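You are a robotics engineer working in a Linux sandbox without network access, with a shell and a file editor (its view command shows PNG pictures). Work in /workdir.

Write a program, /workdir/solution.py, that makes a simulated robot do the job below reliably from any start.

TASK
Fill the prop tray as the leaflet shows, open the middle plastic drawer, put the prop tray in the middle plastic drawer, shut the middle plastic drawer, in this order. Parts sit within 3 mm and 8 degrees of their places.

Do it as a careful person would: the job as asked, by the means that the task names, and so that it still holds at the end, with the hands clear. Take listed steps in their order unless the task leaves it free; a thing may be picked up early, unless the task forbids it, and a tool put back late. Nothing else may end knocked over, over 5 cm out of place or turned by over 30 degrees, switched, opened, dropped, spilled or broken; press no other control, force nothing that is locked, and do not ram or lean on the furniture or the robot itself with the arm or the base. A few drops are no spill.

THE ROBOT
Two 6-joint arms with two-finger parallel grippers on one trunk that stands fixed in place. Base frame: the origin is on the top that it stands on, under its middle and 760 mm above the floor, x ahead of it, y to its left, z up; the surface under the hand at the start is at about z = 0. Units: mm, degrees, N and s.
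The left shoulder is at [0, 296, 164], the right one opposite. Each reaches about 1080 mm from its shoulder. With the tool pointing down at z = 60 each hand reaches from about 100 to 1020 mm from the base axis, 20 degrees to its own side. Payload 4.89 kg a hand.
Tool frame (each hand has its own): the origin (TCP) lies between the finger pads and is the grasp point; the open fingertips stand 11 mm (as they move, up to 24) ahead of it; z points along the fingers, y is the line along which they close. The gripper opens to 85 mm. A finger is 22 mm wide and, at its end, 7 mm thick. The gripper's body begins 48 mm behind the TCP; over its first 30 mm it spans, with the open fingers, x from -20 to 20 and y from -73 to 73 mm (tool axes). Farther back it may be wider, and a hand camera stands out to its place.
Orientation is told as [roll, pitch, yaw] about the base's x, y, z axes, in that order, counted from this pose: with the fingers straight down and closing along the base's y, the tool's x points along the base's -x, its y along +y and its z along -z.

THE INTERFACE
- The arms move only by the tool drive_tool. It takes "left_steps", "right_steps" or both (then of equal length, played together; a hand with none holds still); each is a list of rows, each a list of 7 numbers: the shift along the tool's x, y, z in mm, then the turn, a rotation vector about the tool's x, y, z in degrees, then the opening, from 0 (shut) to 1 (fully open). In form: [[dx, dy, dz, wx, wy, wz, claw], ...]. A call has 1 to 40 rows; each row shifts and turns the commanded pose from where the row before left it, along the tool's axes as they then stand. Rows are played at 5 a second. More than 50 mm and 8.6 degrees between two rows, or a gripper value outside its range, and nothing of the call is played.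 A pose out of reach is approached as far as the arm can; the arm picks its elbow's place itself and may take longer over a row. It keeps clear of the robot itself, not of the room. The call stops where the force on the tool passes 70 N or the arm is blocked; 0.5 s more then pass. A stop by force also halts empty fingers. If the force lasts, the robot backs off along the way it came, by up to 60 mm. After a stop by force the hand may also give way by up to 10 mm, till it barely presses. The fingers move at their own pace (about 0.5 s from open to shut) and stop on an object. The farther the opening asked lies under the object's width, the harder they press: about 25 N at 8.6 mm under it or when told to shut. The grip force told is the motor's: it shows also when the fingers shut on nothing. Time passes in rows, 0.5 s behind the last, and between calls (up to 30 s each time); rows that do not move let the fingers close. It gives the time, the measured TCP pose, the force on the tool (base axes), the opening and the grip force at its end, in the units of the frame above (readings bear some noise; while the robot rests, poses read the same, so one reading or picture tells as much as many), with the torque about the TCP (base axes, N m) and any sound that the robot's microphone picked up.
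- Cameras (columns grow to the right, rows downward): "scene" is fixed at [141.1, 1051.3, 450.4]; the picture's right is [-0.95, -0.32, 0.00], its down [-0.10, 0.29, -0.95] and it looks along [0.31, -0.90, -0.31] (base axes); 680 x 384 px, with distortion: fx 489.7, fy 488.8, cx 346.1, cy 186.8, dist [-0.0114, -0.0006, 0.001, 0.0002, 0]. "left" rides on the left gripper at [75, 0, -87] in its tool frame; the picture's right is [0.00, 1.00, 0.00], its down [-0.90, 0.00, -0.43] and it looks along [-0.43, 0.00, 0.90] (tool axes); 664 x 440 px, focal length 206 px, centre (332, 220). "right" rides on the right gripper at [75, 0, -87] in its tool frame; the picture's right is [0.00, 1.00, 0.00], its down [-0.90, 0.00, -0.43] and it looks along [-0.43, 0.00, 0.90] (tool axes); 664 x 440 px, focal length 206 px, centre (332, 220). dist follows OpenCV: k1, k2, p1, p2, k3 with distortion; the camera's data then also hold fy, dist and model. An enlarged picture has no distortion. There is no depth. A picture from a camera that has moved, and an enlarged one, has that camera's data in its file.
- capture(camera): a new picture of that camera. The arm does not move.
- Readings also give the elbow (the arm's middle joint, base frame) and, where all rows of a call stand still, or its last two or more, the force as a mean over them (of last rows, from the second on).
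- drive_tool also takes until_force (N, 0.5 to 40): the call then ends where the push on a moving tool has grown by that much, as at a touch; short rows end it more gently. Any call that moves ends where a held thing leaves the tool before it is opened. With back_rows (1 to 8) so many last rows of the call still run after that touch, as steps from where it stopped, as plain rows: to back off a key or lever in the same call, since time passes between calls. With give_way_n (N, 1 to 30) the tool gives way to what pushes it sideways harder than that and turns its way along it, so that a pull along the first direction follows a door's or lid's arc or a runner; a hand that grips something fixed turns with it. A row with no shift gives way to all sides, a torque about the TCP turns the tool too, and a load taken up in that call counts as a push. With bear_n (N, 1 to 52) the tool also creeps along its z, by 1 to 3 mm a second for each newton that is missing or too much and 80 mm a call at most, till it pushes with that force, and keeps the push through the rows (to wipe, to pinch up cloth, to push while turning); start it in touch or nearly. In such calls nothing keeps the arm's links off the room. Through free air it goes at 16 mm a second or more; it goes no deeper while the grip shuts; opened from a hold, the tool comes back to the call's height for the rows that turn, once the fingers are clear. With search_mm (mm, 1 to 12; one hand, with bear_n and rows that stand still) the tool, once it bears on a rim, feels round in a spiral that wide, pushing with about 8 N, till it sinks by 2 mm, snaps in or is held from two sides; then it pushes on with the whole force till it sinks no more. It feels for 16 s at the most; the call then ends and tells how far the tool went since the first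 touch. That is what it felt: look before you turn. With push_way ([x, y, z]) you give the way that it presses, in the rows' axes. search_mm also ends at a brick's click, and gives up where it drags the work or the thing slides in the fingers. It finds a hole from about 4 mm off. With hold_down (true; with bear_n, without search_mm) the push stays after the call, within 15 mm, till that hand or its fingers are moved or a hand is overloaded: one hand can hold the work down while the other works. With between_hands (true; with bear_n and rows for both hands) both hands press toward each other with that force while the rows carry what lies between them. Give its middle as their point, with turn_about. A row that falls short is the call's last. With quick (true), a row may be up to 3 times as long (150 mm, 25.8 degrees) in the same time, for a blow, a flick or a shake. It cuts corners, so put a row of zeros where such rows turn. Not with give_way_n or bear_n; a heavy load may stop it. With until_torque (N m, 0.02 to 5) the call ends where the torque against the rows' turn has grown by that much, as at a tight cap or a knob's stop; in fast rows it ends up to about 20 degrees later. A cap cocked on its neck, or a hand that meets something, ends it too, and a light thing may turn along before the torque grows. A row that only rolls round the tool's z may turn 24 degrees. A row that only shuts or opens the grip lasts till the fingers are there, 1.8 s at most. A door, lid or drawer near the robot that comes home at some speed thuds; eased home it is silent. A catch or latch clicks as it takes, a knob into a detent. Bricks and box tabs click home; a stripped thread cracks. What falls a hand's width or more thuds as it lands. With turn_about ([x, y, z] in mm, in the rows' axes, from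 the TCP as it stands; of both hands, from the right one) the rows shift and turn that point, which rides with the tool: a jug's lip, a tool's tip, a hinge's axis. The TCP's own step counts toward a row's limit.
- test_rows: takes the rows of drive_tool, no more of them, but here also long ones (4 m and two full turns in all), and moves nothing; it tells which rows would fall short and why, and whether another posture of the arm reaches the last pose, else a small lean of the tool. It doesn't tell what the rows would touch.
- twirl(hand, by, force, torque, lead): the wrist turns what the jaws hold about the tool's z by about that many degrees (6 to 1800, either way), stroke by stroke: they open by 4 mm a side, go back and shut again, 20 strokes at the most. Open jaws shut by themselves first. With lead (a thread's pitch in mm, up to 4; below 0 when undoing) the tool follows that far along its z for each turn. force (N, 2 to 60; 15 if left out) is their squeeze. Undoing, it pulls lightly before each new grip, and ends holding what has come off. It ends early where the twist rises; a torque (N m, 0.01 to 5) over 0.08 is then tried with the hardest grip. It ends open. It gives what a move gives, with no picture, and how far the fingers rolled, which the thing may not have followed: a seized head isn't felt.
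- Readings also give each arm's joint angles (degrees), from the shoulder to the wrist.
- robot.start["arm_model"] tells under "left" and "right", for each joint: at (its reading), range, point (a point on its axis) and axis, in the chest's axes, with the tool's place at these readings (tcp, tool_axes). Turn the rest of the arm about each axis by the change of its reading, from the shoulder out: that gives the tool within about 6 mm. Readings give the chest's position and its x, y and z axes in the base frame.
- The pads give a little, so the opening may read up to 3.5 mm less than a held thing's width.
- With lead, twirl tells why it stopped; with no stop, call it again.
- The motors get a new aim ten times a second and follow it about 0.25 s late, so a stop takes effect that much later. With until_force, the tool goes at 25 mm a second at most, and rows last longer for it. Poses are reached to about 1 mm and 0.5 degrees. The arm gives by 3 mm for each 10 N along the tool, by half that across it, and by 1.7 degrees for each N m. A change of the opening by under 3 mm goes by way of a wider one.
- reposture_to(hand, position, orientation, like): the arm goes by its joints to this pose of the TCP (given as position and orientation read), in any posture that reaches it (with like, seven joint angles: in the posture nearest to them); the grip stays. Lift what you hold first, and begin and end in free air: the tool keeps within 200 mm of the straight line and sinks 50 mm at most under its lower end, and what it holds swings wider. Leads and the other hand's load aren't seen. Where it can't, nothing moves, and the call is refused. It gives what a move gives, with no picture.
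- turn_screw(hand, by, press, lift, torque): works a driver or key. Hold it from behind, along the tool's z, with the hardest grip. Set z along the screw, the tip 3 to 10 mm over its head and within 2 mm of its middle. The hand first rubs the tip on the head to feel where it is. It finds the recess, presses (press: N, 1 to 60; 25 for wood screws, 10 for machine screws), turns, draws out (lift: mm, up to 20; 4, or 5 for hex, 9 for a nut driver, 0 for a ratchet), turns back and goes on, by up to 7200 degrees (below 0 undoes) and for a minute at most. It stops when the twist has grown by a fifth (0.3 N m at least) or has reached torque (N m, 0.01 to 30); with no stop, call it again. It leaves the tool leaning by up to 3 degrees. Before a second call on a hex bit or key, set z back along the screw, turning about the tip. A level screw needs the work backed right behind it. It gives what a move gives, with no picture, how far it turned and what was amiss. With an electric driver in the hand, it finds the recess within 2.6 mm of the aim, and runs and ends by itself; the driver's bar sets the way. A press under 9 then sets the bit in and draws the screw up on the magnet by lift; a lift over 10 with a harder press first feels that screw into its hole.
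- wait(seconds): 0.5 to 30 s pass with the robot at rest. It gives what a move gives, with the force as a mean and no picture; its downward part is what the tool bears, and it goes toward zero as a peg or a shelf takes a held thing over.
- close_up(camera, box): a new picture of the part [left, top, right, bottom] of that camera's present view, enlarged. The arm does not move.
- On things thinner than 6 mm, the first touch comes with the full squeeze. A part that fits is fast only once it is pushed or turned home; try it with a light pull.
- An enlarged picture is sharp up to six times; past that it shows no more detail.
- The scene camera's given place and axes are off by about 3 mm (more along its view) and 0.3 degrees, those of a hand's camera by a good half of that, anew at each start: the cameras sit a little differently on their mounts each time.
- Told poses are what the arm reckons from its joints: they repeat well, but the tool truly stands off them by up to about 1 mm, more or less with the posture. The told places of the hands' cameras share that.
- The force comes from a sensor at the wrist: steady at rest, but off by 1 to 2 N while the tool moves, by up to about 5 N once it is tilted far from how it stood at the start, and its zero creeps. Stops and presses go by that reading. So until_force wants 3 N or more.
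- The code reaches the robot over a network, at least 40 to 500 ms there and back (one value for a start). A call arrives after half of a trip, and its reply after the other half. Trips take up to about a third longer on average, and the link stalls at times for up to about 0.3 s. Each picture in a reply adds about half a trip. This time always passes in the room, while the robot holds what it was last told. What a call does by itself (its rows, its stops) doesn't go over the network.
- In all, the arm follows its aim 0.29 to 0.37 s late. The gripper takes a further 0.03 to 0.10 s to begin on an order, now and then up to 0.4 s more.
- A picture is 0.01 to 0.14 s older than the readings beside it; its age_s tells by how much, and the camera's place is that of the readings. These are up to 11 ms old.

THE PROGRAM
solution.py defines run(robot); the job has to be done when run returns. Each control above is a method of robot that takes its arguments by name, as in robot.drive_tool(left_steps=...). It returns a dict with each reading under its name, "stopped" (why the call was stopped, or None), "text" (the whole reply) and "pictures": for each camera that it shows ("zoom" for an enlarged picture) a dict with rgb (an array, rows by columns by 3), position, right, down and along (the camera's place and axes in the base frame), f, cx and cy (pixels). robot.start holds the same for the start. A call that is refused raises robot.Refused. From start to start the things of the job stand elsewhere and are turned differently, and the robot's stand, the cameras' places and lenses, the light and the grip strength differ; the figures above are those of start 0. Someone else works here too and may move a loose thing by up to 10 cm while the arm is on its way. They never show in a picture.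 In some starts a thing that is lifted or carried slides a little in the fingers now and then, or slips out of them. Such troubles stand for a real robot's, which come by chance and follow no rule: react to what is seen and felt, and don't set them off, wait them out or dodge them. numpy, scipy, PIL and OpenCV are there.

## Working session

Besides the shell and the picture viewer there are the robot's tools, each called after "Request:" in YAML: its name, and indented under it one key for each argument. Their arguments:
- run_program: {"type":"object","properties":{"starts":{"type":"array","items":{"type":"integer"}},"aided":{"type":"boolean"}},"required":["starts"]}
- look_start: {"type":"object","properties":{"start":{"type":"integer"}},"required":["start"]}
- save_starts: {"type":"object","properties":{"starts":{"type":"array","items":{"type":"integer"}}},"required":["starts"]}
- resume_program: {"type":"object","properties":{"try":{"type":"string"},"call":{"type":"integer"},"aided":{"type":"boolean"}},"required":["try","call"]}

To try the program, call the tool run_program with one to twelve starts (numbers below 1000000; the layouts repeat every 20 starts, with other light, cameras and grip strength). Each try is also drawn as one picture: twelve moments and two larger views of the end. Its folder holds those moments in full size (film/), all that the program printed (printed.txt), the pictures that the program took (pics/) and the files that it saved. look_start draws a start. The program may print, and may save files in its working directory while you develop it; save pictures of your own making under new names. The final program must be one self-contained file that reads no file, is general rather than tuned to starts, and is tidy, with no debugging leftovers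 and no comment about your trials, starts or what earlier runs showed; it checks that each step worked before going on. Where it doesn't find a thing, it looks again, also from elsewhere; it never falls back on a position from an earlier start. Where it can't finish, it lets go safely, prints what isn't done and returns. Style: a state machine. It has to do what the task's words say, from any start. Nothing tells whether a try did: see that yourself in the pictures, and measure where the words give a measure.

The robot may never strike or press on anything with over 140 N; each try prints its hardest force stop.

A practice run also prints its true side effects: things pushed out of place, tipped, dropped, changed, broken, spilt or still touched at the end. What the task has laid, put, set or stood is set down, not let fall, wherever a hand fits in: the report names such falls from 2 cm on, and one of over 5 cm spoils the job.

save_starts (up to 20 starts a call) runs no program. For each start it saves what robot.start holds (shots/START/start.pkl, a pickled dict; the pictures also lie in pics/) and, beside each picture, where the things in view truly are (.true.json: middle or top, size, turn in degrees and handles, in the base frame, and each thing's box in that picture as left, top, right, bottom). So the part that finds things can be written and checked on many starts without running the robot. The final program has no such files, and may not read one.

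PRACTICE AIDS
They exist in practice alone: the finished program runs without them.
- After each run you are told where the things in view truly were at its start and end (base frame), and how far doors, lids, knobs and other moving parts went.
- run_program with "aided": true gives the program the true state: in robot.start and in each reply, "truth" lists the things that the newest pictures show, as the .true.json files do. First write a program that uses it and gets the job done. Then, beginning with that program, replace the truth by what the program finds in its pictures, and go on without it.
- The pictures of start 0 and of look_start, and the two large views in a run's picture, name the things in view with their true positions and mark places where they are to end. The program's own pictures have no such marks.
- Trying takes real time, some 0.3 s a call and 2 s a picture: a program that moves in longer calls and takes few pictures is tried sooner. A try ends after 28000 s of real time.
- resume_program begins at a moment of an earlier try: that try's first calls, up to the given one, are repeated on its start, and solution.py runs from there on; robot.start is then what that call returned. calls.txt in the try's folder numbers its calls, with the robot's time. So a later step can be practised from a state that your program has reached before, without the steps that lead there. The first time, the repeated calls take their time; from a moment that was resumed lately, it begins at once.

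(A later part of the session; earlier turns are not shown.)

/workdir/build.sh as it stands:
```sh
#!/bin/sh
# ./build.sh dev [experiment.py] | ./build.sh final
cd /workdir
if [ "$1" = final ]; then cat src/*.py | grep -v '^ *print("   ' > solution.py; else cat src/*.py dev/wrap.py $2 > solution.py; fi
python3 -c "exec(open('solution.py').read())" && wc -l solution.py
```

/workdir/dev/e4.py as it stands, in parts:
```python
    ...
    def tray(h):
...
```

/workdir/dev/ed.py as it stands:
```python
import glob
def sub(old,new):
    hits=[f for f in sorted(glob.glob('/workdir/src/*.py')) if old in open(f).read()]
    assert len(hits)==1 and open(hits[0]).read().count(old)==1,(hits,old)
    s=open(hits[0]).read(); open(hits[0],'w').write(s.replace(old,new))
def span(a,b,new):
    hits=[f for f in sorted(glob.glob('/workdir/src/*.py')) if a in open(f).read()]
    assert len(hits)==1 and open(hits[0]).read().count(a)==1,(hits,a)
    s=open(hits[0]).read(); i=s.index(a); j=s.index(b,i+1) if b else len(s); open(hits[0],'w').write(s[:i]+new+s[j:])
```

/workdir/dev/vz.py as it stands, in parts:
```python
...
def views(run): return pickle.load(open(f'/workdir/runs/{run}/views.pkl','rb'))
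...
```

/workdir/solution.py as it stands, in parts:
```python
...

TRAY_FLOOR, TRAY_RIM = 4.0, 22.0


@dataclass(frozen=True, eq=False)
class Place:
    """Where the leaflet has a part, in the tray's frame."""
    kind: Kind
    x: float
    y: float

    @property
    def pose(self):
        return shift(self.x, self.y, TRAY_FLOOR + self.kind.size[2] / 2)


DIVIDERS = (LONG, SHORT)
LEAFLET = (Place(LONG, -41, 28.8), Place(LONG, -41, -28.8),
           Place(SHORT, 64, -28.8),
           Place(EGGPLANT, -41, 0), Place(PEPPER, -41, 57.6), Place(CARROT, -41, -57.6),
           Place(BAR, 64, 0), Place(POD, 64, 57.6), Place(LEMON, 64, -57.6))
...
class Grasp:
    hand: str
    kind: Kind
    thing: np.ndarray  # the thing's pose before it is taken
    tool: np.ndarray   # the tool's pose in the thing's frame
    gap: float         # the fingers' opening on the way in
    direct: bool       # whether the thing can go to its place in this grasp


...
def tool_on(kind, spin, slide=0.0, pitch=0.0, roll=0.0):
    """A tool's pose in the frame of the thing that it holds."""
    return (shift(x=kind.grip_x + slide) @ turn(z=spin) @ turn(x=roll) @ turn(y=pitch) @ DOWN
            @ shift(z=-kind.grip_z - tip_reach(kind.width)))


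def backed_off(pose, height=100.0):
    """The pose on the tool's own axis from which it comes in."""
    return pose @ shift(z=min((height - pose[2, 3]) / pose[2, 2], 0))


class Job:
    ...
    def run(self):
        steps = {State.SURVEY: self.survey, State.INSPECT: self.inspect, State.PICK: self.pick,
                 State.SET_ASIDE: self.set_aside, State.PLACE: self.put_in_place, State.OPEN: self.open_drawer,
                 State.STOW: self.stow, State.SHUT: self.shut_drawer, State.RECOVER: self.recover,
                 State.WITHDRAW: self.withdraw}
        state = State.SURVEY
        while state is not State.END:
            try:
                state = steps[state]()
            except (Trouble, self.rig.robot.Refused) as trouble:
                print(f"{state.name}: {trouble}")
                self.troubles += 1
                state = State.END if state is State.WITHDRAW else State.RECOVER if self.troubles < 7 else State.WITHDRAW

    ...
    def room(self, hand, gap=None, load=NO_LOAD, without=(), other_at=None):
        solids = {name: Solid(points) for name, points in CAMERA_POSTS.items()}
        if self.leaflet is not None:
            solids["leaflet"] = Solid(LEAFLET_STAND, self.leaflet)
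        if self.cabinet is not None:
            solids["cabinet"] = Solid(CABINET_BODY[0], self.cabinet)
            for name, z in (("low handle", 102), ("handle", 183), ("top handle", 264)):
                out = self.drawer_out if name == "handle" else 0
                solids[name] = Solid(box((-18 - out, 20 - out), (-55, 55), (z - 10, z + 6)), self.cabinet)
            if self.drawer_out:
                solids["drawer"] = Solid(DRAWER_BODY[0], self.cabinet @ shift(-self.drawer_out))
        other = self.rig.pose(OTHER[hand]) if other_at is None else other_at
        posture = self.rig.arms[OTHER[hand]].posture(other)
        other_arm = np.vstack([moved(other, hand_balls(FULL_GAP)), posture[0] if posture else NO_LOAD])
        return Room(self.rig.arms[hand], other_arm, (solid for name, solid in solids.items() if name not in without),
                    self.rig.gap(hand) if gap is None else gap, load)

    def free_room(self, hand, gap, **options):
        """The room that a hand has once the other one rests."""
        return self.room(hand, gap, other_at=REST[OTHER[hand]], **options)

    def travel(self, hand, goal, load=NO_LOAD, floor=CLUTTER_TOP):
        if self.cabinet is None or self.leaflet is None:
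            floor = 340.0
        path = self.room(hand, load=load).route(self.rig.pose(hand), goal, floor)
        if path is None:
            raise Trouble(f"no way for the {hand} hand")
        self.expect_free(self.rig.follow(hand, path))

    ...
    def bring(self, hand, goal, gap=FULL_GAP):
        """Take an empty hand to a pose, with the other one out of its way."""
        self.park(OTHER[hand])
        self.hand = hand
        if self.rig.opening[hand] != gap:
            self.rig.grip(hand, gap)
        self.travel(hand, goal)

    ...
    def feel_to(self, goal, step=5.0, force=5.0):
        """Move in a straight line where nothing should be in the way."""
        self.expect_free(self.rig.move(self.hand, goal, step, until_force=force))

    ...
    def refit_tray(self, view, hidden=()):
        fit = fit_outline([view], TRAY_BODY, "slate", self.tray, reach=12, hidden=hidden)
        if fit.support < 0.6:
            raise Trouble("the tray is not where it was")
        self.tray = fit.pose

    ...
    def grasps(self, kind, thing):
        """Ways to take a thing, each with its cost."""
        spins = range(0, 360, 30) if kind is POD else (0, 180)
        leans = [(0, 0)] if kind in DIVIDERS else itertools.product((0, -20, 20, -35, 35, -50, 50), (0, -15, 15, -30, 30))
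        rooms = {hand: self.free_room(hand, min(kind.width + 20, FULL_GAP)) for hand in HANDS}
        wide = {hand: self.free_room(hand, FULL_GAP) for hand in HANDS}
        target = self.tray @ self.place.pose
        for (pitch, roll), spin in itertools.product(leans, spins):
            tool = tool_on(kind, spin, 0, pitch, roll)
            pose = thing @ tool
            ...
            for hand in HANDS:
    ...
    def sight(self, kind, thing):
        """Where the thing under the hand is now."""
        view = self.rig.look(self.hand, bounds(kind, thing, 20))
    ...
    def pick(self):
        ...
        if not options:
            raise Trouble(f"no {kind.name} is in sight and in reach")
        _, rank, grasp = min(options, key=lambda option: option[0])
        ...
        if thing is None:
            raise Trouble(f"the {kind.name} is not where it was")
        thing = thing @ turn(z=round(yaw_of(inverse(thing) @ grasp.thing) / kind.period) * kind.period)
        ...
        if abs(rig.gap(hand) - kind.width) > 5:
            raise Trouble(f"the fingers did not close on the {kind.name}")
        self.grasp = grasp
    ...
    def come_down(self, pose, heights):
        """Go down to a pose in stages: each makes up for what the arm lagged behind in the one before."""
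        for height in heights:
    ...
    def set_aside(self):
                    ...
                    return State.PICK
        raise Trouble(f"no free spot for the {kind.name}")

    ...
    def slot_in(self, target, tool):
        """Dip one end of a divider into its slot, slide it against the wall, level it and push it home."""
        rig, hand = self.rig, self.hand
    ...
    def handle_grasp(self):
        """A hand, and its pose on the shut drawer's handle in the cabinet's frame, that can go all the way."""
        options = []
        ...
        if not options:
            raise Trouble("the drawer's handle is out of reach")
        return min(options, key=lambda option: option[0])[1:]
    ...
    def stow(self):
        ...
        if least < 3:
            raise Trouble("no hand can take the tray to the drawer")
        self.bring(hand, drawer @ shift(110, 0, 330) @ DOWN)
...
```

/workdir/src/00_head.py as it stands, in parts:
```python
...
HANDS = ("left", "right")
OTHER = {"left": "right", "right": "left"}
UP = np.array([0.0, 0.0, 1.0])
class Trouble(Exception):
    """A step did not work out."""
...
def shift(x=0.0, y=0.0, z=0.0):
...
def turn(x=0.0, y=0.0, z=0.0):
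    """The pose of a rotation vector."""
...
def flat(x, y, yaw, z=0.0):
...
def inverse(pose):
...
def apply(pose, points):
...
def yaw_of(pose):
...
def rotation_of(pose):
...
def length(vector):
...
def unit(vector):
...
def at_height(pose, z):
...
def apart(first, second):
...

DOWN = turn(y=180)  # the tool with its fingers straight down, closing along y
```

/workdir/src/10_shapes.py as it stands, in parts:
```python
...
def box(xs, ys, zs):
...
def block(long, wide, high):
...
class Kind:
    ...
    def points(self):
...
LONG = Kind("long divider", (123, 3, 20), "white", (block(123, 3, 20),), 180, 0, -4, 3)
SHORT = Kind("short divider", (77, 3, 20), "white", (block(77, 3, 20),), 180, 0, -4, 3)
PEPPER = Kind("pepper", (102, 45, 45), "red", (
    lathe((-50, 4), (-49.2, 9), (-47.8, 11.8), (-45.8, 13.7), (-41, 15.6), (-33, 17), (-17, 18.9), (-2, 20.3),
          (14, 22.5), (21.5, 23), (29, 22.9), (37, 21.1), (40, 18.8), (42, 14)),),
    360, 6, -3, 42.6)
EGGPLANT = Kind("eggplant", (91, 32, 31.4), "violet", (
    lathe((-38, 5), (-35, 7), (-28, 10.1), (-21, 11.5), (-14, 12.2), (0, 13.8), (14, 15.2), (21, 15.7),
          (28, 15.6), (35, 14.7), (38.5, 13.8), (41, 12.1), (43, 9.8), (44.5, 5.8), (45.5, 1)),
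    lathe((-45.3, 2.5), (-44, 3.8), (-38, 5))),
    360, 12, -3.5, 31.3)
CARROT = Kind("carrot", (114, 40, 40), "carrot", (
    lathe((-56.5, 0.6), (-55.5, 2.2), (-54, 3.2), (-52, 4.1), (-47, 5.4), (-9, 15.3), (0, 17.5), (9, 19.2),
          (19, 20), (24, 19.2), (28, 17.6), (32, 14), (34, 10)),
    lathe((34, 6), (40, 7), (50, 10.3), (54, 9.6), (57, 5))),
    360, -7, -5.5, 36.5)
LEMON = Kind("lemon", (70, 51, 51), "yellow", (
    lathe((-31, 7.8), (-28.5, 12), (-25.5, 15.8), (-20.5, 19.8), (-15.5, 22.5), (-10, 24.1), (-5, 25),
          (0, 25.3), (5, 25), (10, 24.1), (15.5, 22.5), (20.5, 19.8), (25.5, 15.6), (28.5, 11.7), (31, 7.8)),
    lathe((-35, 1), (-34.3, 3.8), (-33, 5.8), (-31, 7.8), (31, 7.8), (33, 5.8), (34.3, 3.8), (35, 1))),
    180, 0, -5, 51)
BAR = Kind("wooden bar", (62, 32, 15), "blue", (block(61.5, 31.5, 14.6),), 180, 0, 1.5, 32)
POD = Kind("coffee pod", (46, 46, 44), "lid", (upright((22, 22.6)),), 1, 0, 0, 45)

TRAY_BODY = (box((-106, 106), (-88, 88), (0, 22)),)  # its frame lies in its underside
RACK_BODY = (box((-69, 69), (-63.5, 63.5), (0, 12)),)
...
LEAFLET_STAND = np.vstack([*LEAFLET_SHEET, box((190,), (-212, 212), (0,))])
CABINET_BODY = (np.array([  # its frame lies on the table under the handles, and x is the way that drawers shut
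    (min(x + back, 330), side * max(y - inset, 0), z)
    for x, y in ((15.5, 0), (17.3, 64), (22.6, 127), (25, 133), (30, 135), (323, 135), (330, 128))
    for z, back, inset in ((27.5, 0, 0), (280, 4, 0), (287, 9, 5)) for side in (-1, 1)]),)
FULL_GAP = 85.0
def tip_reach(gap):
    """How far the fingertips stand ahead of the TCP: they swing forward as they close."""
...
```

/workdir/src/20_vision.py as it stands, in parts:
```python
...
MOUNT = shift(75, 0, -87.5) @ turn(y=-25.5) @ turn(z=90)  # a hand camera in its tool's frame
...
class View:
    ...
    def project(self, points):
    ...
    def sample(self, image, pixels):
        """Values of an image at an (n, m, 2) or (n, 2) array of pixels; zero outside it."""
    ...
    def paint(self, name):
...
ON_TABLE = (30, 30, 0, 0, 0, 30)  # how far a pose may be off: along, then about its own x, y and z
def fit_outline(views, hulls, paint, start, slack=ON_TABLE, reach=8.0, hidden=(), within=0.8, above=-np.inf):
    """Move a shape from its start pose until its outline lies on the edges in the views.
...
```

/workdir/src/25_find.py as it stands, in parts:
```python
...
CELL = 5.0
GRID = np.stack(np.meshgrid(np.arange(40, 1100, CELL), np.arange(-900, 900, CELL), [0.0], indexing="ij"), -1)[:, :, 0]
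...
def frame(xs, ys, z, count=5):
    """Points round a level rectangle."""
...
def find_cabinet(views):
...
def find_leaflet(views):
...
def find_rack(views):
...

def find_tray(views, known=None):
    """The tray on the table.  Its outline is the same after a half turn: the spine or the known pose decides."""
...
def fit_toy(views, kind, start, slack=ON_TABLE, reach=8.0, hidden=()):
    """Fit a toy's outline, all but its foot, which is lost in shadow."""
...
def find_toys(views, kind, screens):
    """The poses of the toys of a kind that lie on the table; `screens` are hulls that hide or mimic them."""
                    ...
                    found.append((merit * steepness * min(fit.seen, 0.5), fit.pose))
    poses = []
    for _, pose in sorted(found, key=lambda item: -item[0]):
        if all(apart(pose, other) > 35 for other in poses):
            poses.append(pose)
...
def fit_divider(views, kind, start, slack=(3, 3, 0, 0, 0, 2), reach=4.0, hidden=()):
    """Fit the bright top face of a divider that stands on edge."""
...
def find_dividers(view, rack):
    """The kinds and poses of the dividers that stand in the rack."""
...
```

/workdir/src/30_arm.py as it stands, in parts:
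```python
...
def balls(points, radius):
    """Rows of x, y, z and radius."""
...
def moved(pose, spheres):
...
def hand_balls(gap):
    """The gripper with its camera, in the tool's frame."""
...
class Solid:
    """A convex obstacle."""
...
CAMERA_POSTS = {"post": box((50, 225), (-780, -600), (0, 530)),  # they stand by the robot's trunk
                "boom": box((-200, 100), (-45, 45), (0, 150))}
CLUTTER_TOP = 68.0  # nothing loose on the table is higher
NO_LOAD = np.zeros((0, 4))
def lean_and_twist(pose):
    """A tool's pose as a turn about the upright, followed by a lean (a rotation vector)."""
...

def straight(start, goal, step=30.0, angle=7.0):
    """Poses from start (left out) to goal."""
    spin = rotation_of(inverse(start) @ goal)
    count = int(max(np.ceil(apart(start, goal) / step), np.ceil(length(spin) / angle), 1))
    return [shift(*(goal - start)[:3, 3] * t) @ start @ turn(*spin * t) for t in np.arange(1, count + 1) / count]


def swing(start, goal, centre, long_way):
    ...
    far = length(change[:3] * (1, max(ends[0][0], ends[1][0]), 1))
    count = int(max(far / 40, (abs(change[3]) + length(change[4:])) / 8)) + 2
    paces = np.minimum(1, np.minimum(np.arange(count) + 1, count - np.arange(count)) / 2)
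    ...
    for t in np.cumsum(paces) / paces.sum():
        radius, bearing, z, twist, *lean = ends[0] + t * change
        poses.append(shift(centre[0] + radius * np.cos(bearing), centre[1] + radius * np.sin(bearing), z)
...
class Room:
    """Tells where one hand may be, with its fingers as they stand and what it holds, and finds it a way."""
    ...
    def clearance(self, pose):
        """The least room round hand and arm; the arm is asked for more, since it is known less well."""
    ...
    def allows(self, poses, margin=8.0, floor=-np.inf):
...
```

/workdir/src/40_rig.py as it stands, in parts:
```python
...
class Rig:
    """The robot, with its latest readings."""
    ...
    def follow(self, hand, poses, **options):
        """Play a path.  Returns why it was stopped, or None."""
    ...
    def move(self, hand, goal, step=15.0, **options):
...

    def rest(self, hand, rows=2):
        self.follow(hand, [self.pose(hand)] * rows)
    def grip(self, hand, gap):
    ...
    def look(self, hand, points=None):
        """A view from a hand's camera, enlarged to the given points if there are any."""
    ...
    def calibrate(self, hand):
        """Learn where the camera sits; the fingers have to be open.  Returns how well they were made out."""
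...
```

View /workdir/v/a.png

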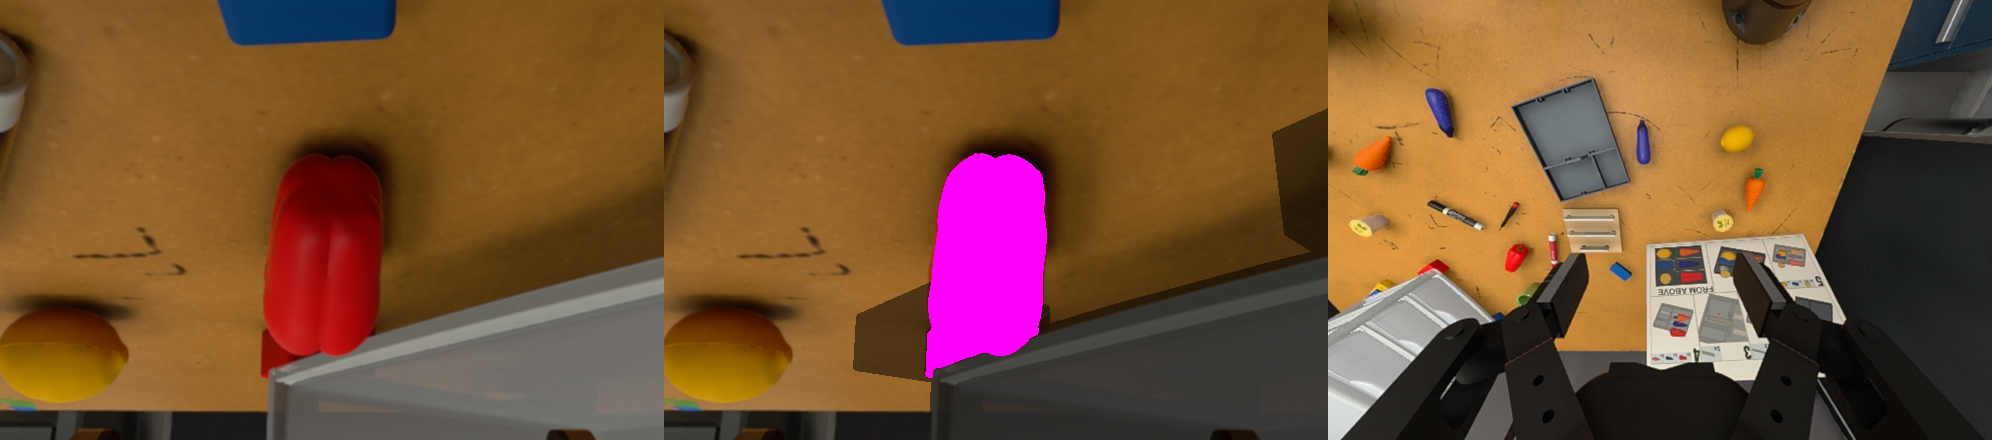

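```bash
cd /workdir && cp -r src dev/src_v1 && python3 - <<'E'
exec(open('dev/ed.py').read())
sub('''def straight(start, goal, step=30.0, angle=7.0):
    """Poses from start (left out) to goal."""
    spin = rotation_of(inverse(start) @ goal)
    count = int(max(np.ceil(apart(start, goal) / step), np.ceil(length(spin) / angle), 1))
    return [shift(*(goal - start)[:3, 3] * t) @ start @ turn(*spin * t) for t in np.arange(1, count + 1) / count]
''','''def shares(rows, ease=0):
    """How much of a way is done after each row; easing in and out takes so many rows more."""
    count = int(max(np.ceil(rows), 1)) + ease
    paces = np.minimum(np.minimum(np.arange(count) + 1, count - np.arange(count)), ease + 1)
    return np.cumsum(paces) / paces.sum()


def blend(start, goal, share):
    return shift(*(goal - start)[:3, 3] * share) @ start @ turn(*rotation_of(inverse(start) @ goal) * share)


def straight(start, goal, step=30.0, angle=7.0):
    """Poses from start (left out) to goal."""
    return [blend(start, goal, share) for share in shares(max(apart(start, goal) / step, askew(start, goal) / angle))]
''')
span('    count = int(max(far / 40,','        radius, bearing, z, twist','''    poses = []
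    for share in shares(max(far / 40, (abs(change[3]) + length(change[4:])) / 8), 1):
''')
sub('ends[0] + t * change','ends[0] + share * change')
sub('''

DOWN = turn''','''

def askew(first, second):
    return length(rotation_of(inverse(first) @ second))


DOWN = turn''')
sub('''    def rest(self, hand, rows=2):''','''    def glide(self, hand, poses, step=10.0, **options):
        """Play a path slowly, easing to a halt at its corners and wherever a call has to end."""
        path = [self.pose(hand)] + poses
        legs = [np.hstack([(b - a)[:3, 3], 4 * rotation_of(b @ inverse(a))]) / step for a, b in zip(path, poses)]
        marks = np.cumsum([0] + [length(leg) for leg in legs])
        halts = [0, *(mark for mark, a, b in zip(marks[1:], legs, legs[1:]) if unit(a) @ unit(b) < 0.8), marks[-1]]
        for begin, end in zip(halts, halts[1:]):
            cuts = np.linspace(begin, end, int((end - begin) / 36) + 2)
            for a, b in zip(cuts, cuts[1:]):
                places = np.interp(a + (b - a) * shares(b - a, 3), marks, np.arange(len(path)) * (1 - 1e-9))
                if self.follow(hand, [blend(path[int(at)], path[int(at) + 1], at % 1) for at in places], **options):
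                    return self.reading["stopped"]
        return None

    def rest(self, hand, rows=2):''')
sub('''def find_tray(views, known=None):''','''def fit_tray(views, start, hidden=(), slack=ON_TABLE):
    """Fit the tray's rim; the foot of its wall is lost in shadow."""
    return fit_outline(views, TRAY_BODY, "slate", start, slack, 12, hidden, above=TRAY_RIM - 1)


def find_tray(views, known=None):''')
sub('''TRAY_BODY = (box((-106, 106), (-88, 88), (0, 22)),)''','''TRAY_FLOOR, TRAY_RIM = 4.0, 22.0
TRAY_BODY = (box((-106, 106), (-88, 88), (0, TRAY_RIM)),)''')
sub('''    360, -7, -5.5, 36.5)''','''    360, -7, -5.5, 35.5)''')
sub('''
TRAY_FLOOR, TRAY_RIM = 4.0, 22.0
TRAY_BODY''','''DIVIDERS = (LONG, SHORT)

TRAY_FLOOR, TRAY_RIM = 4.0, 22.0
TRAY_BODY''')
E
cat > src/50_job.py <<'E'
# ---------------------------------------------------------------- the job

@dataclass(frozen=True, eq=False)
class Place:
    """Where the leaflet has a part, in the tray's frame."""
    kind: Kind
    x: float
    y: float

    @property
    def pose(self):
        return shift(self.x, self.y, TRAY_FLOOR + self.kind.size[2] / 2)


LEAFLET = (Place(LONG, -41, 28.8), Place(LONG, -41, -28.8),
           Place(SHORT, 64, -28.8),
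           Place(EGGPLANT, -41, 0), Place(PEPPER, -41, 57.6), Place(CARROT, -41, -57.6),
           Place(BAR, 64, 0), Place(POD, 64, 57.6), Place(LEMON, 64, -57.6))

CELL_WIDTH = 54.6                                          # between two dividers
TRAVEL = 205.0                                             # how far the drawer is pulled out
HANDLE = shift(-2, 0, 186.5)                               # in the cabinet's frame, with the drawer shut
DRAWER_BODY = (box((13, 225), (-117, 117), (120, 186)),)   # likewise
TRAY_STOWED = shift(118, 0, 120.5)                         # likewise
TRAY_TAB = shift(23, 0, 30)                                # where the fingertips end when they hold the tray

REST = {"left": flat(380, 430, 0, 400) @ DOWN, "right": flat(400, -380, 0, 400) @ DOWN}
LOOKOUTS = (((340, 240, 0), (560, 215, 0)),  # rounds of x, y to the hand's own side, and twist
            ((420, 130, -45), (620, 300, 40)),
            ((400, 420, 45), (660, 110, -70)))
PATIENCE = 8  # troubles in a row that are put up with


class State(Enum):
    SURVEY = auto()
    INSPECT = auto()
    PICK = auto()
    SET_ASIDE = auto()
    PLACE = auto()
    ADJUST = auto()
    OPEN = auto()
    STOW = auto()
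    SHUT = auto()
    RECOVER = auto()
    WITHDRAW = auto()
    END = auto()


@dataclass
class Grasp:
    hand: str
    kind: Kind
    thing: np.ndarray  # the thing's pose before it is taken
    tool: np.ndarray   # the tool's pose in the thing's frame
    gap: float         # the fingers' opening on the way in
    direct: bool       # whether the thing can go to its place in this grasp


def bounds(kind, pose, margin):
    return apply(pose, block(*(np.array(kind.size) + 2 * margin)))


def load_balls(kind, pose):
    radius = max(kind.size[1:]) / 2
    reach = max(kind.size[0] / 2 - radius + 5, 0)
    return moved(pose, balls(box(np.linspace(-reach, reach, 5), (0,), (0,)), radius))


def nearest_turn(kind, pose, like):
    """Of the poses in which a thing looks the same, the one that is turned most like another."""
    return pose @ turn(z=round(yaw_of(inverse(pose) @ like) / kind.period) * kind.period)


def tool_on(kind, spin, slide=0.0, pitch=0.0, roll=0.0):
    """A tool's pose in the frame of the thing that it holds."""
    return (shift(x=kind.grip_x + slide) @ turn(z=spin) @ turn(x=roll) @ turn(y=pitch) @ DOWN
            @ shift(z=-kind.grip_z - tip_reach(kind.width)))


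def backed_off(pose, height=100.0):
    """The pose on the tool's own axis from which it comes in."""
    return pose @ shift(z=min((height - pose[2, 3]) / min(pose[2, 2], -0.3), 0))


def finger_skin(gap):
    """Points on the outside of the fingers and their links, in the tool's frame."""
    half, tip = gap / 2, tip_reach(gap)
    side = np.vstack([box((-12, 0, 12), (half + 3, half + 9), (tip,)), box((-11, 11), (half + 15,), (tip - 9, tip - 26)),
                      box((-14, 0, 14), (half + 22, half + 34), (tip - 41,)), box((-12, 12), (half + 40,), (tip - 54,))])
    return np.vstack([side, side * (1, -1, 1)])


class Job:
    def __init__(self, robot):
        self.rig = Rig(robot)
        self.views, self.surveys = [], 0
        self.cabinet = self.leaflet = self.rack = self.tray = None
        self.drawer_out = 0.0
        self.stock = {}      # kind: poses of the loose parts
        self.spares = []     # poses of the doubles that are left alone
        self.missed = []     # tool poses at which a grasp has failed
        self.filled = {}     # place: how the part lies in it
        self.nudges = dict.fromkeys(LEAFLET, 0)
        self.place = self.grasp = None
        self.hand = "right"
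        self.stowed = self.shut = False
        self.troubles = 0

    def run(self):
        steps = {State.SURVEY: self.survey, State.INSPECT: self.inspect, State.PICK: self.pick,
                 State.SET_ASIDE: self.set_aside, State.PLACE: self.put_in_place, State.ADJUST: self.adjust,
                 State.OPEN: self.open_drawer, State.STOW: self.stow, State.SHUT: self.shut_drawer,
                 State.RECOVER: self.recover, State.WITHDRAW: self.withdraw}
        state = State.SURVEY
        while state is not State.END:
            try:
                state = steps[state]()
            except (Trouble, self.rig.robot.Refused) as trouble:
                print(f"{state.name}: {trouble}")
                self.troubles += 1
                state = State.END if state is State.WITHDRAW else State.RECOVER if self.troubles < 4 else State.WITHDRAW

    # ---- moving about

    def room(self, hand, gap=None, load=NO_LOAD, without=(), other_at=None):
        solids = {name: Solid(points) for name, points in CAMERA_POSTS.items()}
        if self.leaflet is not None:
            solids["leaflet"] = Solid(LEAFLET_STAND, self.leaflet)
        if self.cabinet is not None:
            solids["cabinet"] = Solid(CABINET_BODY[0], self.cabinet)
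            for name, z in (("low handle", 102), ("handle", 183), ("top handle", 264)):
                out = self.drawer_out if name == "handle" else 0
                solids[name] = Solid(box((-18 - out, 20 - out), (-55, 55), (z - 10, z + 6)), self.cabinet)
            if self.drawer_out > 5:
                solids["drawer"] = Solid(DRAWER_BODY[0], self.cabinet @ shift(-self.drawer_out))
        other = self.rig.pose(OTHER[hand]) if other_at is None else other_at
        posture = self.rig.arms[OTHER[hand]].posture(other)
        other_arm = np.vstack([moved(other, hand_balls(FULL_GAP)), posture[0] if posture else NO_LOAD])
        return Room(self.rig.arms[hand], other_arm, (solid for name, solid in solids.items() if name not in without),
                    self.rig.gap(hand) if gap is None else gap, load)

    def free_room(self, hand, gap, **options):
        """The room that a hand has once the other one rests."""
        return self.room(hand, gap, other_at=REST[OTHER[hand]], **options)

    def can_bring(self, hand, goal, gap=FULL_GAP):
        return self.free_room(hand, gap).route(self.rig.pose(hand), goal) is not None

    def travel(self, hand, goal, load=NO_LOAD):
        floor = 340.0 if self.cabinet is None or self.leaflet is None else CLUTTER_TOP
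        path = self.room(hand, load=load).route(self.rig.pose(hand), goal, floor)
        if path is None:
            raise Trouble(f"no way for the {hand} hand")
        self.expect_free(self.rig.follow(hand, path))

    def park(self, hand):
        if apart(self.rig.pose(hand), REST[hand]) > 10:
            self.travel(hand, REST[hand])

    def bring(self, hand, goal, gap=FULL_GAP):
        """Take an empty hand to a pose, with the other one out of its way."""
        self.park(OTHER[hand])
        self.hand = hand
        if self.rig.opening[hand] != gap:
            self.rig.grip(hand, gap)
        self.travel(hand, goal)

    def hover(self, point, twists):
        """Bring a hand's camera over a point, with the TCP at that height and the first twist that there is room for."""
        for hand, twist in itertools.product((self.hand, OTHER[self.hand]), twists):
            pose = shift(*point) @ turn(z=twist) @ shift(MOUNT[0, 3]) @ DOWN
            if self.free_room(hand, FULL_GAP).allows([pose]) and self.can_bring(hand, pose):
                return self.bring(hand, pose)
        raise Trouble("no camera can be brought to look")

    @staticmethod
    def expect_free(stopped):
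        if stopped:
            raise Trouble(stopped)

    def feel_to(self, goal, step=5.0, force=5.0):
        """Move in a straight line where nothing should be in the way."""
        self.expect_free(self.rig.move(self.hand, goal, step, until_force=force))

    # ---- looking round

    def screens(self):
        blocks = [apply(self.cabinet, box((-8, 60), (side * 78, side * 160), (0, 30))) for side in (-1, 1)]
        return [apply(self.cabinet, CABINET_BODY[0]), apply(self.leaflet, LEAFLET_STAND), *blocks]

    def survey(self):
        self.views = []
        for hand in sorted(HANDS, key=lambda hand: abs(self.rig.pose(hand)[1, 3])):
            self.park(hand)
        lookouts = LOOKOUTS[0] + (LOOKOUTS[1 + self.surveys % 2] if self.troubles > 1 else ())
        self.surveys += 1
        for hand, (x, y, twist) in itertools.product(HANDS, lookouts):
            side = 1 if hand == "left" else -1
            self.bring(hand, flat(x, side * y, side * twist, 400) @ DOWN)
            if self.rig.mount[hand] is MOUNT:
                self.rig.calibrate(hand)
            self.views.append(self.rig.look(hand))
        if self.cabinet is None or self.leaflet is None:
            self.cabinet, self.leaflet = find_cabinet(self.views), find_leaflet(self.views)
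            if self.cabinet is None or self.leaflet is None:
                raise Trouble("the cabinet or the leaflet is not to be seen")
            self.locate_cabinet(self.views)
        self.rack, self.tray = find_rack(self.views), find_tray(self.views, self.tray if self.filled else None)
        if self.rack is None or self.tray is None:
            raise Trouble("the rack or the tray is not to be seen")
        wanted = {place.kind for place in LEAFLET if place not in self.filled}
        screens = [*self.screens(), apply(self.tray, box((-106, 106), (-88, 88), (0, 45)))]
        self.stock = {kind: find_toys(self.views, kind, screens) for kind in wanted if kind not in DIVIDERS}
        if wanted.intersection(DIVIDERS):
            self.hover(self.rack[:3, 3] + 300 * UP, (0, 45, -45))
            found = find_dividers(self.rig.look(self.hand, apply(self.rack, box((-75, 75), (-70, 70), (0, 35)))), self.rack)
            self.stock.update({kind: [pose for other, pose in found if other is kind] for kind in DIVIDERS})
        return State.INSPECT

    def locate_cabinet(self, views=()):
        """Look down the cabinet's front, to learn where it stands and how far the drawer is out."""
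        self.hover(apply(self.cabinet, (-17, 0, 375)), yaw_of(self.cabinet) + np.array([0, 30, -30, 60, -60, 180]))
        view = self.rig.look(self.hand)
        fit = fit_outline([view], CABINET_BODY, "white", self.cabinet, reach=25)
        print("   cabinet", np.round([*(inverse(self.cabinet) @ fit.pose)[:2, 3], yaw_of(inverse(self.cabinet) @ fit.pose), fit.support], 2))
        if views:
            self.cabinet = find_cabinet([*views, view])
        elif fit.support > 0.3:
            self.cabinet = fit.pose

    def crowding(self, points, kind, thing):
        """How many of these points no view shows to be in free air."""
        free = points[:, 2] > CLUTTER_TOP
        known = [(apply(thing, kind.points * 1.1), 0), (apply(self.rack, box((-72, 72), (-66, 66), (0, 33))), 35),
                 (apply(self.tray, box((-109, 109), (-91, 91), (0, 40))), 57)]
        for view in self.views:
            pixels = view.project(points)
            free |= view.sample(view.paint("table") & view.open, pixels) > 0.5
            for hull, top in known:
                polygon = cv2.convexHull(view.project(hull).astype(np.float32))
                free |= (points[:, 2] > top) & [cv2.pointPolygonTest(polygon, tuple(at), False) > 0 for at in pixels]
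        return int(np.sum(~free))

    # ---- filling the tray

    def over_tray(self, twist):
        """The tool's pose from which its camera sees the whole rim."""
        return flat(*self.tray[:2, 3], twist, self.tray[2, 3] + 160) @ shift(x=45) @ DOWN

    def locate_tray(self, hidden=()):
        """Look at the tray from over it, and follow it if it has been moved."""
        for _ in range(3):
            view = self.rig.look(self.hand, apply(self.tray, box((-115, 115), (-97, 97), (0, 30))))
            toys = [bounds(place.kind, self.tray @ place.pose, 0) for place in self.filled if place.kind.size[2] > 35]
            fit = fit_tray([view], self.tray, [*hidden, *toys])
            print("   tray", np.round([*(inverse(self.tray) @ fit.pose)[:2, 3], yaw_of(inverse(self.tray) @ fit.pose), fit.support, fit.seen], 2))
            if fit.support > 0.7:
                self.tray = fit.pose
                return view
            found = find_tray([self.rig.look(self.hand)], self.tray)
            if found is None:
                break
            self.tray = found
            self.travel(self.hand, self.over_tray(lean_and_twist(self.rig.pose(self.hand))[1]))
        raise Trouble("the tray is not where it was")

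    def inspect(self):
        """See how the parts lie in the tray, and choose what to do next."""
        if self.place is not None:
            twist = lean_and_twist(self.rig.pose(self.hand))[1]
            for hand, extra in itertools.product((self.hand, OTHER[self.hand]), (0, 180, 90, -90)):
                if self.can_bring(hand, self.over_tray(twist + extra)):
                    self.bring(hand, self.over_tray(twist + extra))
                    break
            view = self.locate_tray()
            count = len(self.filled)
            for place in {*self.filled, self.place}:
                self.filled.pop(place, None)
                target = self.tray @ place.pose
                if place.kind in DIVIDERS:
                    toys = [bounds(other.kind, self.tray @ other.pose, 0) for other in LEAFLET[3:count + 1]]
                    fit = fit_divider([view], place.kind, target, slack=(0.5, 3, 0, 0, 0, 2))
                else:
                    fit = fit_toy([view], place.kind, target, reach=12)
                miss = inverse(target) @ fit.pose
                print("   sits", place.kind.name, np.round([*miss[:2, 3], yaw_of(miss), fit.support], 2))
                if fit.support > 0.45 or (place.kind in DIVIDERS and place is not self.place):
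                    self.filled[place] = miss
            if len(self.filled) > count:
                self.troubles = 0
        for self.place in LEAFLET:
            if self.place not in self.filled:
                return State.PICK
            miss = self.filled[self.place]
            if self.place.kind not in DIVIDERS and self.nudges[self.place] < 3 and (
                    length(miss[:2, 3]) > 1.8 or abs(yaw_of(miss)) > 5):
                return State.ADJUST
        return State.OPEN

    def grasps(self, kind, thing):
        """Ways to take a thing, each with its cost."""
        spins = range(0, 360, 30) if kind is POD else (0, 180)
        slides = (0, -16, 16) if kind is BAR else (0,)
        leans = [(0, 0)] if kind in DIVIDERS else itertools.product((0, -20, 20, -35, 35, -50, 50), (0, -15, 15, -30, 30))
        gaps = (kind.width + 20, kind.width + 10)
        rooms = {(hand, gap): self.free_room(hand, gap) for hand in HANDS for gap in (*gaps, FULL_GAP)}
        target = self.tray @ self.place.pose
        for (pitch, roll), spin, slide, gap in itertools.product(leans, spins, slides, gaps):
            tool = tool_on(kind, spin, slide, pitch, roll)
            pose = thing @ tool
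            crowd = 0 if kind in DIVIDERS else self.crowding(apply(pose, finger_skin(gap)), kind, thing)
            again = sum(apart(pose, old) < 12 and askew(pose, old) < 12 for old in self.missed)
            for hand in HANDS:
                room = rooms[hand, gap]
                if not room.allows([pose], 5, 1) or not rooms[hand, FULL_GAP].allows([backed_off(pose)], 5):
                    continue
                ends = [target @ turn(z=extra) @ tool for extra in range(0, 360, max(kind.period, 30))]
                direct = pitch == roll == 0 and any(room.allows([end, backed_off(end)]) for end in ends)
                cost = (25 * crowd + 100 * (not direct) + 150 * again + abs(pitch) + 2 * abs(roll) + abs(slide) - gap
                        + 2 * max(0, 25 - room.clearance(pose))
                        + abs(length(pose[:2, 3] - room.arm.base[:2]) - 480) / 20 + 8 * (hand != self.hand))
                yield cost + gaps[0], Grasp(hand, kind, thing, tool, gap, direct)

    def sight(self, kind, thing):
        """Where the thing under the hand is now."""
        view = self.rig.look(self.hand, bounds(kind, thing, 20))
        if kind in DIVIDERS:
            fit = fit_divider([view], kind, thing, reach=6)
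            return fit.pose if fit.support > 0.8 else None
        near = [pose for pose in find_toys([view], kind, self.screens()) if apart(pose, thing) < 60]
        fit = fit_toy([view], kind, near[0] if near else thing, hidden=self.screens()[:2])
        return fit.pose if near or fit.support > 0.6 else None

    def choose_grasp(self, kind):
        stock = self.stock.get(kind, [])
        options = []
        for rank, thing in enumerate(stock):
            spare = any(apart(thing, pose) < 30 for pose in self.spares)
            for cost, grasp in self.grasps(kind, thing):
                if options and not grasp.direct and askew(grasp.tool, DOWN) % 180 > 1 and min(o[0] for o in options) < 100 and grasp.tool[2, 2] > -0.99:
                    break
                options.append((cost + 15 * rank + 1000 * spare, rank, grasp))
        for cost, rank, grasp in sorted(options, key=lambda option: option[0])[:40]:
            if self.can_bring(grasp.hand, backed_off(grasp.thing @ grasp.tool)):
                print("   grasp", kind.name, grasp.hand, round(cost), grasp.direct, grasp.gap, np.round(grasp.thing[:3, 3]))
                self.spares += [pose for pose in stock if pose is not grasp.thing]
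                stock.pop(rank)
                return grasp
        raise Trouble(f"no {kind.name} is in sight and in reach")

    def pick(self):
        kind, rig = self.place.kind, self.rig
        grasp = self.choose_grasp(kind)
        hand = grasp.hand
        self.bring(hand, backed_off(grasp.thing @ grasp.tool))
        thing = self.sight(kind, grasp.thing)
        if thing is not None:
            thing = nearest_turn(kind, thing, grasp.thing)
            if apart(thing, grasp.thing) > 8 or askew(thing, grasp.thing) > 8:
                self.stock[kind].insert(0, thing)
                return State.PICK
        self.missed.append(grasp.thing @ grasp.tool)
        if thing is None:
            raise Trouble(f"the {kind.name} is not where it was")
        pose = thing @ grasp.tool
        rig.opening[hand] = grasp.gap
        self.expect_free(rig.move(hand, backed_off(pose, 90), 3))
        self.feel_to(pose)
        rig.grip(hand, 0)
        grasp.thing, grasp.tool = thing, inverse(thing) @ rig.pose(hand)
        if not max(kind.width - 6, 1.5) < rig.gap(hand) < kind.width + 5:
            raise Trouble(f"the fingers did not close on the {kind.name}")
        self.grasp = grasp
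        self.missed.pop()
        self.expect_free(rig.move(hand, shift(z=12) @ rig.pose(hand), 6))
        self.expect_free(rig.move(hand, backed_off(rig.pose(hand), 110)))
        return State.PLACE if grasp.direct else State.SET_ASIDE

    def held(self):
        return load_balls(self.grasp.kind, inverse(self.grasp.tool))

    def come_down(self, pose, heights):
        """Go down to a pose in stages: each makes up for what the arm lagged behind in the one before."""
        for height in heights:
            self.feel_to(shift(z=height) @ pose)

    def set_down(self, pose):
        """Lower what is held the last bit, until it rests; let go and draw back."""
        rig, hand = self.rig, self.hand
        if rig.move(hand, shift(z=0.3) @ pose, 1.2, until_force=3):
            rig.move(hand, shift(z=0.8) @ rig.pose(hand))
        print("   set", (rig.pose(hand) - pose)[:3, 3])
        self.let_go(3.5)

    def let_go(self, wider):
        rig, hand = self.rig, self.hand
        rig.grip(hand, rig.gap(hand) + wider)
        self.grasp = None
        self.expect_free(rig.move(hand, rig.pose(hand) @ shift(z=-50), 7))

    def set_aside(self):
        """Lay a thing that is held awkwardly on a free spot, from where it can be taken properly."""
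        grasp, kind = self.grasp, self.grasp.kind
        table = np.max([view.sample(view.paint("table") & view.open, view.project(GRID)) for view in self.views], axis=0)
        space = ndimage.distance_transform_edt(table > 0.5) * CELL
        room = self.free_room(self.hand, kind.width + 10, load=self.held())
        spots = GRID[::3, ::3][space[::3, ::3] > max(kind.size[0] / 2 + 15, 60)]
        for spot in sorted(spots, key=lambda spot: length(spot - grasp.thing[:3, 3])):
            for extra in (0, 45, -45, 90, -90):
                thing = flat(*spot[:2], yaw_of(grasp.thing) + extra, kind.size[2] / 2)
                pose = thing @ grasp.tool
                proper = [thing @ tool_on(kind, spin) for spin in (0, 180)]
                if room.allows([pose, shift(z=75) @ pose, *proper], 25):
                    self.travel(self.hand, shift(z=75) @ pose, self.held())
                    self.come_down(pose, (12,))
                    self.set_down(pose)
                    self.stock[kind].insert(0, thing)
                    return State.PICK
        raise Trouble(f"no free spot for the {kind.name}")

    def put_in_place(self):
        grasp, kind, rig, hand = self.grasp, self.grasp.kind, self.rig, self.hand
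        room = self.room(hand, load=self.held())
        routes = []
        for extra in range(0, 360, max(kind.period, 30)):
            place = self.place.pose @ turn(z=extra)
            end = self.tray @ place @ grasp.tool
            if abs((place @ grasp.tool)[0, 0]) > 0.95 and room.allows([end, backed_off(end)]):
                route = room.route(rig.pose(hand), self.over_tray(lean_and_twist(end)[1]))
                routes += [(len(route), route, place)] if route else []
        if not routes:
            raise Trouble(f"no way to the tray with the {kind.name}")
        _, route, place = min(routes, key=lambda option: option[0])
        self.expect_free(rig.follow(hand, route))
        self.locate_tray([bounds(kind, rig.pose(hand) @ inverse(grasp.tool), 3)])
        self.expect_free(rig.move(hand, shift(z=62) @ self.tray @ place @ grasp.tool))
        view = rig.look(hand, bounds(kind, rig.pose(hand) @ inverse(grasp.tool), 12))
        thing = view.tool @ inverse(grasp.tool)
        if kind in DIVIDERS:
            fit = fit_outline([view], kind.hulls, "redness", thing, (10, 0.3, 0, 0, 0, 0.3), 5, within=0.6)
        else:
            fit = fit_toy([view], kind, thing, (4, 1, 1, 0, 1, 4))
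        print("   held", kind.name, np.round([*(inverse(thing) @ fit.pose)[:3, 3], *rotation_of(inverse(thing) @ fit.pose), fit.support, fit.seen], 2))
        slid = fit.support > 0.6 and (kind in DIVIDERS or apart(fit.pose, thing) > 3)
        tool = inverse(fit.pose) @ view.tool if slid else grasp.tool
        if kind in DIVIDERS:
            self.slot_in(self.tray @ place, tool)
        else:
            pose = self.clear_of_dividers(self.tray @ place @ tool, rig.gap(hand) + 3.5)
            self.come_down(pose, (26, 9))
            self.set_down(pose)
        return State.INSPECT

    def clear_of_dividers(self, pose, span):
        """The pose, raised until fingers that span so much, or else their backs, pass over the dividers."""
        lowest = self.tray[2, 3] + (17.8 if span + 13 < CELL_WIDTH else 24.8)
        return shift(z=max(0, lowest + tip_reach(self.place.kind.width) - pose[2, 3])) @ pose

    def slot_in(self, target, tool):
        """Dip one end of a divider into its slot, slide it against the wall, level it and push it home."""
        rig, hand = self.rig, self.hand
        way = np.sign(tool[0, 0])
        corner = shift(way * self.grasp.kind.size[0] / 2, 0, -10)
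        dip = way * np.degrees(7 / self.grasp.kind.size[0])

        def pose(back, height, lean, aside=0.0):
            return target @ corner @ shift(-way * back, aside, height) @ turn(y=lean) @ inverse(corner) @ tool

        self.come_down(pose(2, 0, dip), (45, 33))
        for aside in (0, 1.3, -1.3):
            self.feel_to(pose(2, 24, dip, aside), force=10)
            if not rig.move(hand, pose(2, 15, dip, aside), 2, until_force=4):
                break
        else:
            raise Trouble("the divider does not find its slot")
        self.expect_free(rig.move(hand, pose(0.7, 14.7, dip, aside), 1))
        self.expect_free(rig.move(hand, pose(-0.5, 14.4, dip, aside), 1))
        self.feel_to(pose(-0.8, 8, dip, aside), 1.5, 5)
        rig.move(hand, pose(-0.3, -2, 0, aside), 1.2, until_force=6)
        depth = (rig.pose(hand) - pose(0, 0, 0))[2, 3]
        print("   depth", round(depth, 2), aside)
        if depth > 1.5:
            raise Trouble("the divider does not go home")
        self.let_go(10)

    def adjust(self):
        """Take hold of a toy that lies off its place, and shift it there."""
        rig, hand, kind = self.rig, self.hand, self.place.kind
        self.nudges[self.place] += 1
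        target, miss = self.tray @ self.place.pose, self.filled[self.place]
        print(f"ADJUST: {kind.name}", np.round([*miss[:2, 3], yaw_of(miss)], 1))
        tool = min((tool_on(kind, spin) for spin in (0, 180)), key=lambda tool: askew(target @ tool, rig.pose(hand)))
        aside = (miss @ tool)[1, 3]
        gap = kind.width + 5 + abs(aside)
        start = self.clear_of_dividers(target @ shift(miss[0, 3], aside / 2) @ tool, gap + abs(aside))
        self.bring(hand, shift(z=62) @ start, gap)
        self.come_down(start, (26, 0))
        rig.grip(hand, kind.width - 4)
        end = at_height(target @ shift((inverse(target) @ (rig.pose(hand) - start))[0, 3]) @ tool, start[2, 3])
        self.expect_free(rig.move(hand, shift(z=6) @ rig.pose(hand), 3))
        self.come_down(end, (6,))
        self.set_down(end)
        return State.INSPECT

    # ---- the drawer

    def handle_grasp(self):
        """A hand, and its pose on the shut drawer's handle in the cabinet's frame, that can go all the way."""
        options = []
        for hand in HANDS:
            room = self.free_room(hand, 38, without=("handle", "drawer"))
            for slope, skew, twist in itertools.product((20, 30, 40, 50), range(-40, 41, 10), (90, -90)):
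                tool = HANDLE @ turn(y=slope) @ turn(z=skew) @ turn(y=-90) @ DOWN @ turn(z=twist) @ shift(z=-19)
                least = min(room.clearance(self.cabinet @ shift(-out) @ tool @ shift(z=-back))
                            for out, back in ((0, 30), (70, 0), (140, 0), (TRAVEL, 0), (TRAVEL, 40)))
                if least > 4:
                    options.append((2 * slope + abs(skew) - min(least, 20), hand, tool))
        if not options:
            raise Trouble("the drawer's handle is out of reach")
        return min(options, key=lambda option: option[0])[1:]

    def slide_drawer(self, out):
        rig = self.rig
        hand, tool = self.handle_grasp()

        def pose(travel):
            return self.cabinet @ shift(-travel, 0, -1.5 * travel / TRAVEL) @ tool

        self.bring(hand, pose(self.drawer_out) @ shift(z=-40), 38)
        self.feel_to(pose(self.drawer_out))
        rig.grip(hand, 0)
        if not 6 < rig.gap(hand) < 15:
            raise Trouble("the fingers did not close on the drawer's handle alone")
        stopped = rig.glide(hand, [pose(out)], 5, until_force=15)
        self.drawer_out = max(0, -(inverse(self.cabinet) @ rig.pose(hand) @ inverse(tool))[0, 3])
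        rig.grip(hand, 38)
        self.expect_free(rig.move(hand, rig.pose(hand) @ shift(z=-40)) or stopped)

    def open_drawer(self):
        self.locate_cabinet()
        self.slide_drawer(TRAVEL)
        return State.STOW

    def stow(self):
        rig = self.rig
        drawer = self.cabinet @ shift(-self.drawer_out)
        body = balls(box(np.linspace(-92, 92, 7), np.linspace(-74, 74, 6), (15, 40)), 15)
        options = []
        for hand, spin in itertools.product(HANDS, (90, -90)):
            tool = TRAY_TAB @ turn(z=spin) @ DOWN @ shift(z=-tip_reach(6))
            end = drawer @ TRAY_STOWED @ turn(z=-spin) @ tool
            room = self.free_room(hand, 22, without=("drawer",))
            options.append((min(room.clearance(pose) for pose in (self.tray @ tool, end, shift(z=85) @ end)), hand, spin, tool))
        least, hand, spin, tool = max(options, key=lambda option: option[0])
        if least < 3:
            raise Trouble("no hand can take the tray to the drawer")
        self.bring(hand, drawer @ shift(110, 0, 330) @ DOWN)
        view = rig.look(hand)
        fit = fit_outline([view], DRAWER_BODY, "pale", drawer, reach=12, hidden=[apply(self.cabinet, box((-5, 330), (-135, 135), (0, 287)))], within=2)
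        print("   drawer", np.round([*(inverse(drawer) @ fit.pose)[:2, 3], yaw_of(inverse(drawer) @ fit.pose), fit.support], 2))
        if fit.support < 0.3:
            raise Trouble("the drawer is not open")
        drawer = fit.pose
        self.bring(hand, self.over_tray(lean_and_twist(self.tray @ tool)[1]))
        self.locate_tray()
        rig.opening[hand] = 20
        self.expect_free(rig.move(hand, shift(z=40) @ self.tray @ tool, 12))
        self.feel_to(self.tray @ tool)
        rig.grip(hand, 0)
        tool = inverse(self.tray) @ rig.pose(hand)
        self.expect_free(rig.glide(hand, [shift(z=20) @ rig.pose(hand)], 4))
        end = drawer @ TRAY_STOWED @ turn(z=-spin)
        room = self.room(hand, load=moved(inverse(tool), body))
        self.expect_free(rig.glide(hand, room.route(rig.pose(hand), shift(*-28 * drawer[:2, 0], 85) @ end @ tool)))
        rig.look(hand)
        self.expect_free(rig.glide(hand, [shift(z=72) @ end @ tool, shift(z=8) @ end @ tool], 5, until_force=5))
        rig.move(hand, shift(z=-6) @ end @ tool, 1, until_force=4)
        print("   stowed", (inverse(end @ tool) @ rig.pose(hand))[:3, 3])
        self.let_go(12)
        self.tray = end
        self.bring(hand, drawer @ shift(130, 0, 300) @ DOWN)
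        rig.look(hand, apply(self.tray, box((-125, 125), (-110, 110), (0, 60))))
        self.stowed = True
        return State.SHUT

    def shut_drawer(self):
        self.slide_drawer(-2.5)
        self.locate_cabinet()
        self.shut = True
        return State.WITHDRAW

    # ---- when things go wrong, and the end

    def recover(self):
        rig, hand = self.rig, self.hand
        rig.look(hand)
        if self.grasp is not None and rig.gap(hand) > 1.5:
            self.expect_free(rig.move(hand, backed_off(rig.pose(hand), 110), 6))
            return State.SET_ASIDE
        self.grasp = None
        rig.grip(hand, rig.gap(hand) + 4)
        rig.move(hand, backed_off(rig.pose(hand) @ shift(z=-40)))
        rig.look(hand)
        return State.WITHDRAW if self.drawer_out else State.SURVEY

    def withdraw(self):
        for hand in (self.hand, OTHER[self.hand]):
            self.park(hand)
        return State.END


def run(robot):
    Job(robot).run()
E
./build.sh dev
```

```text
1483 solution.py
```

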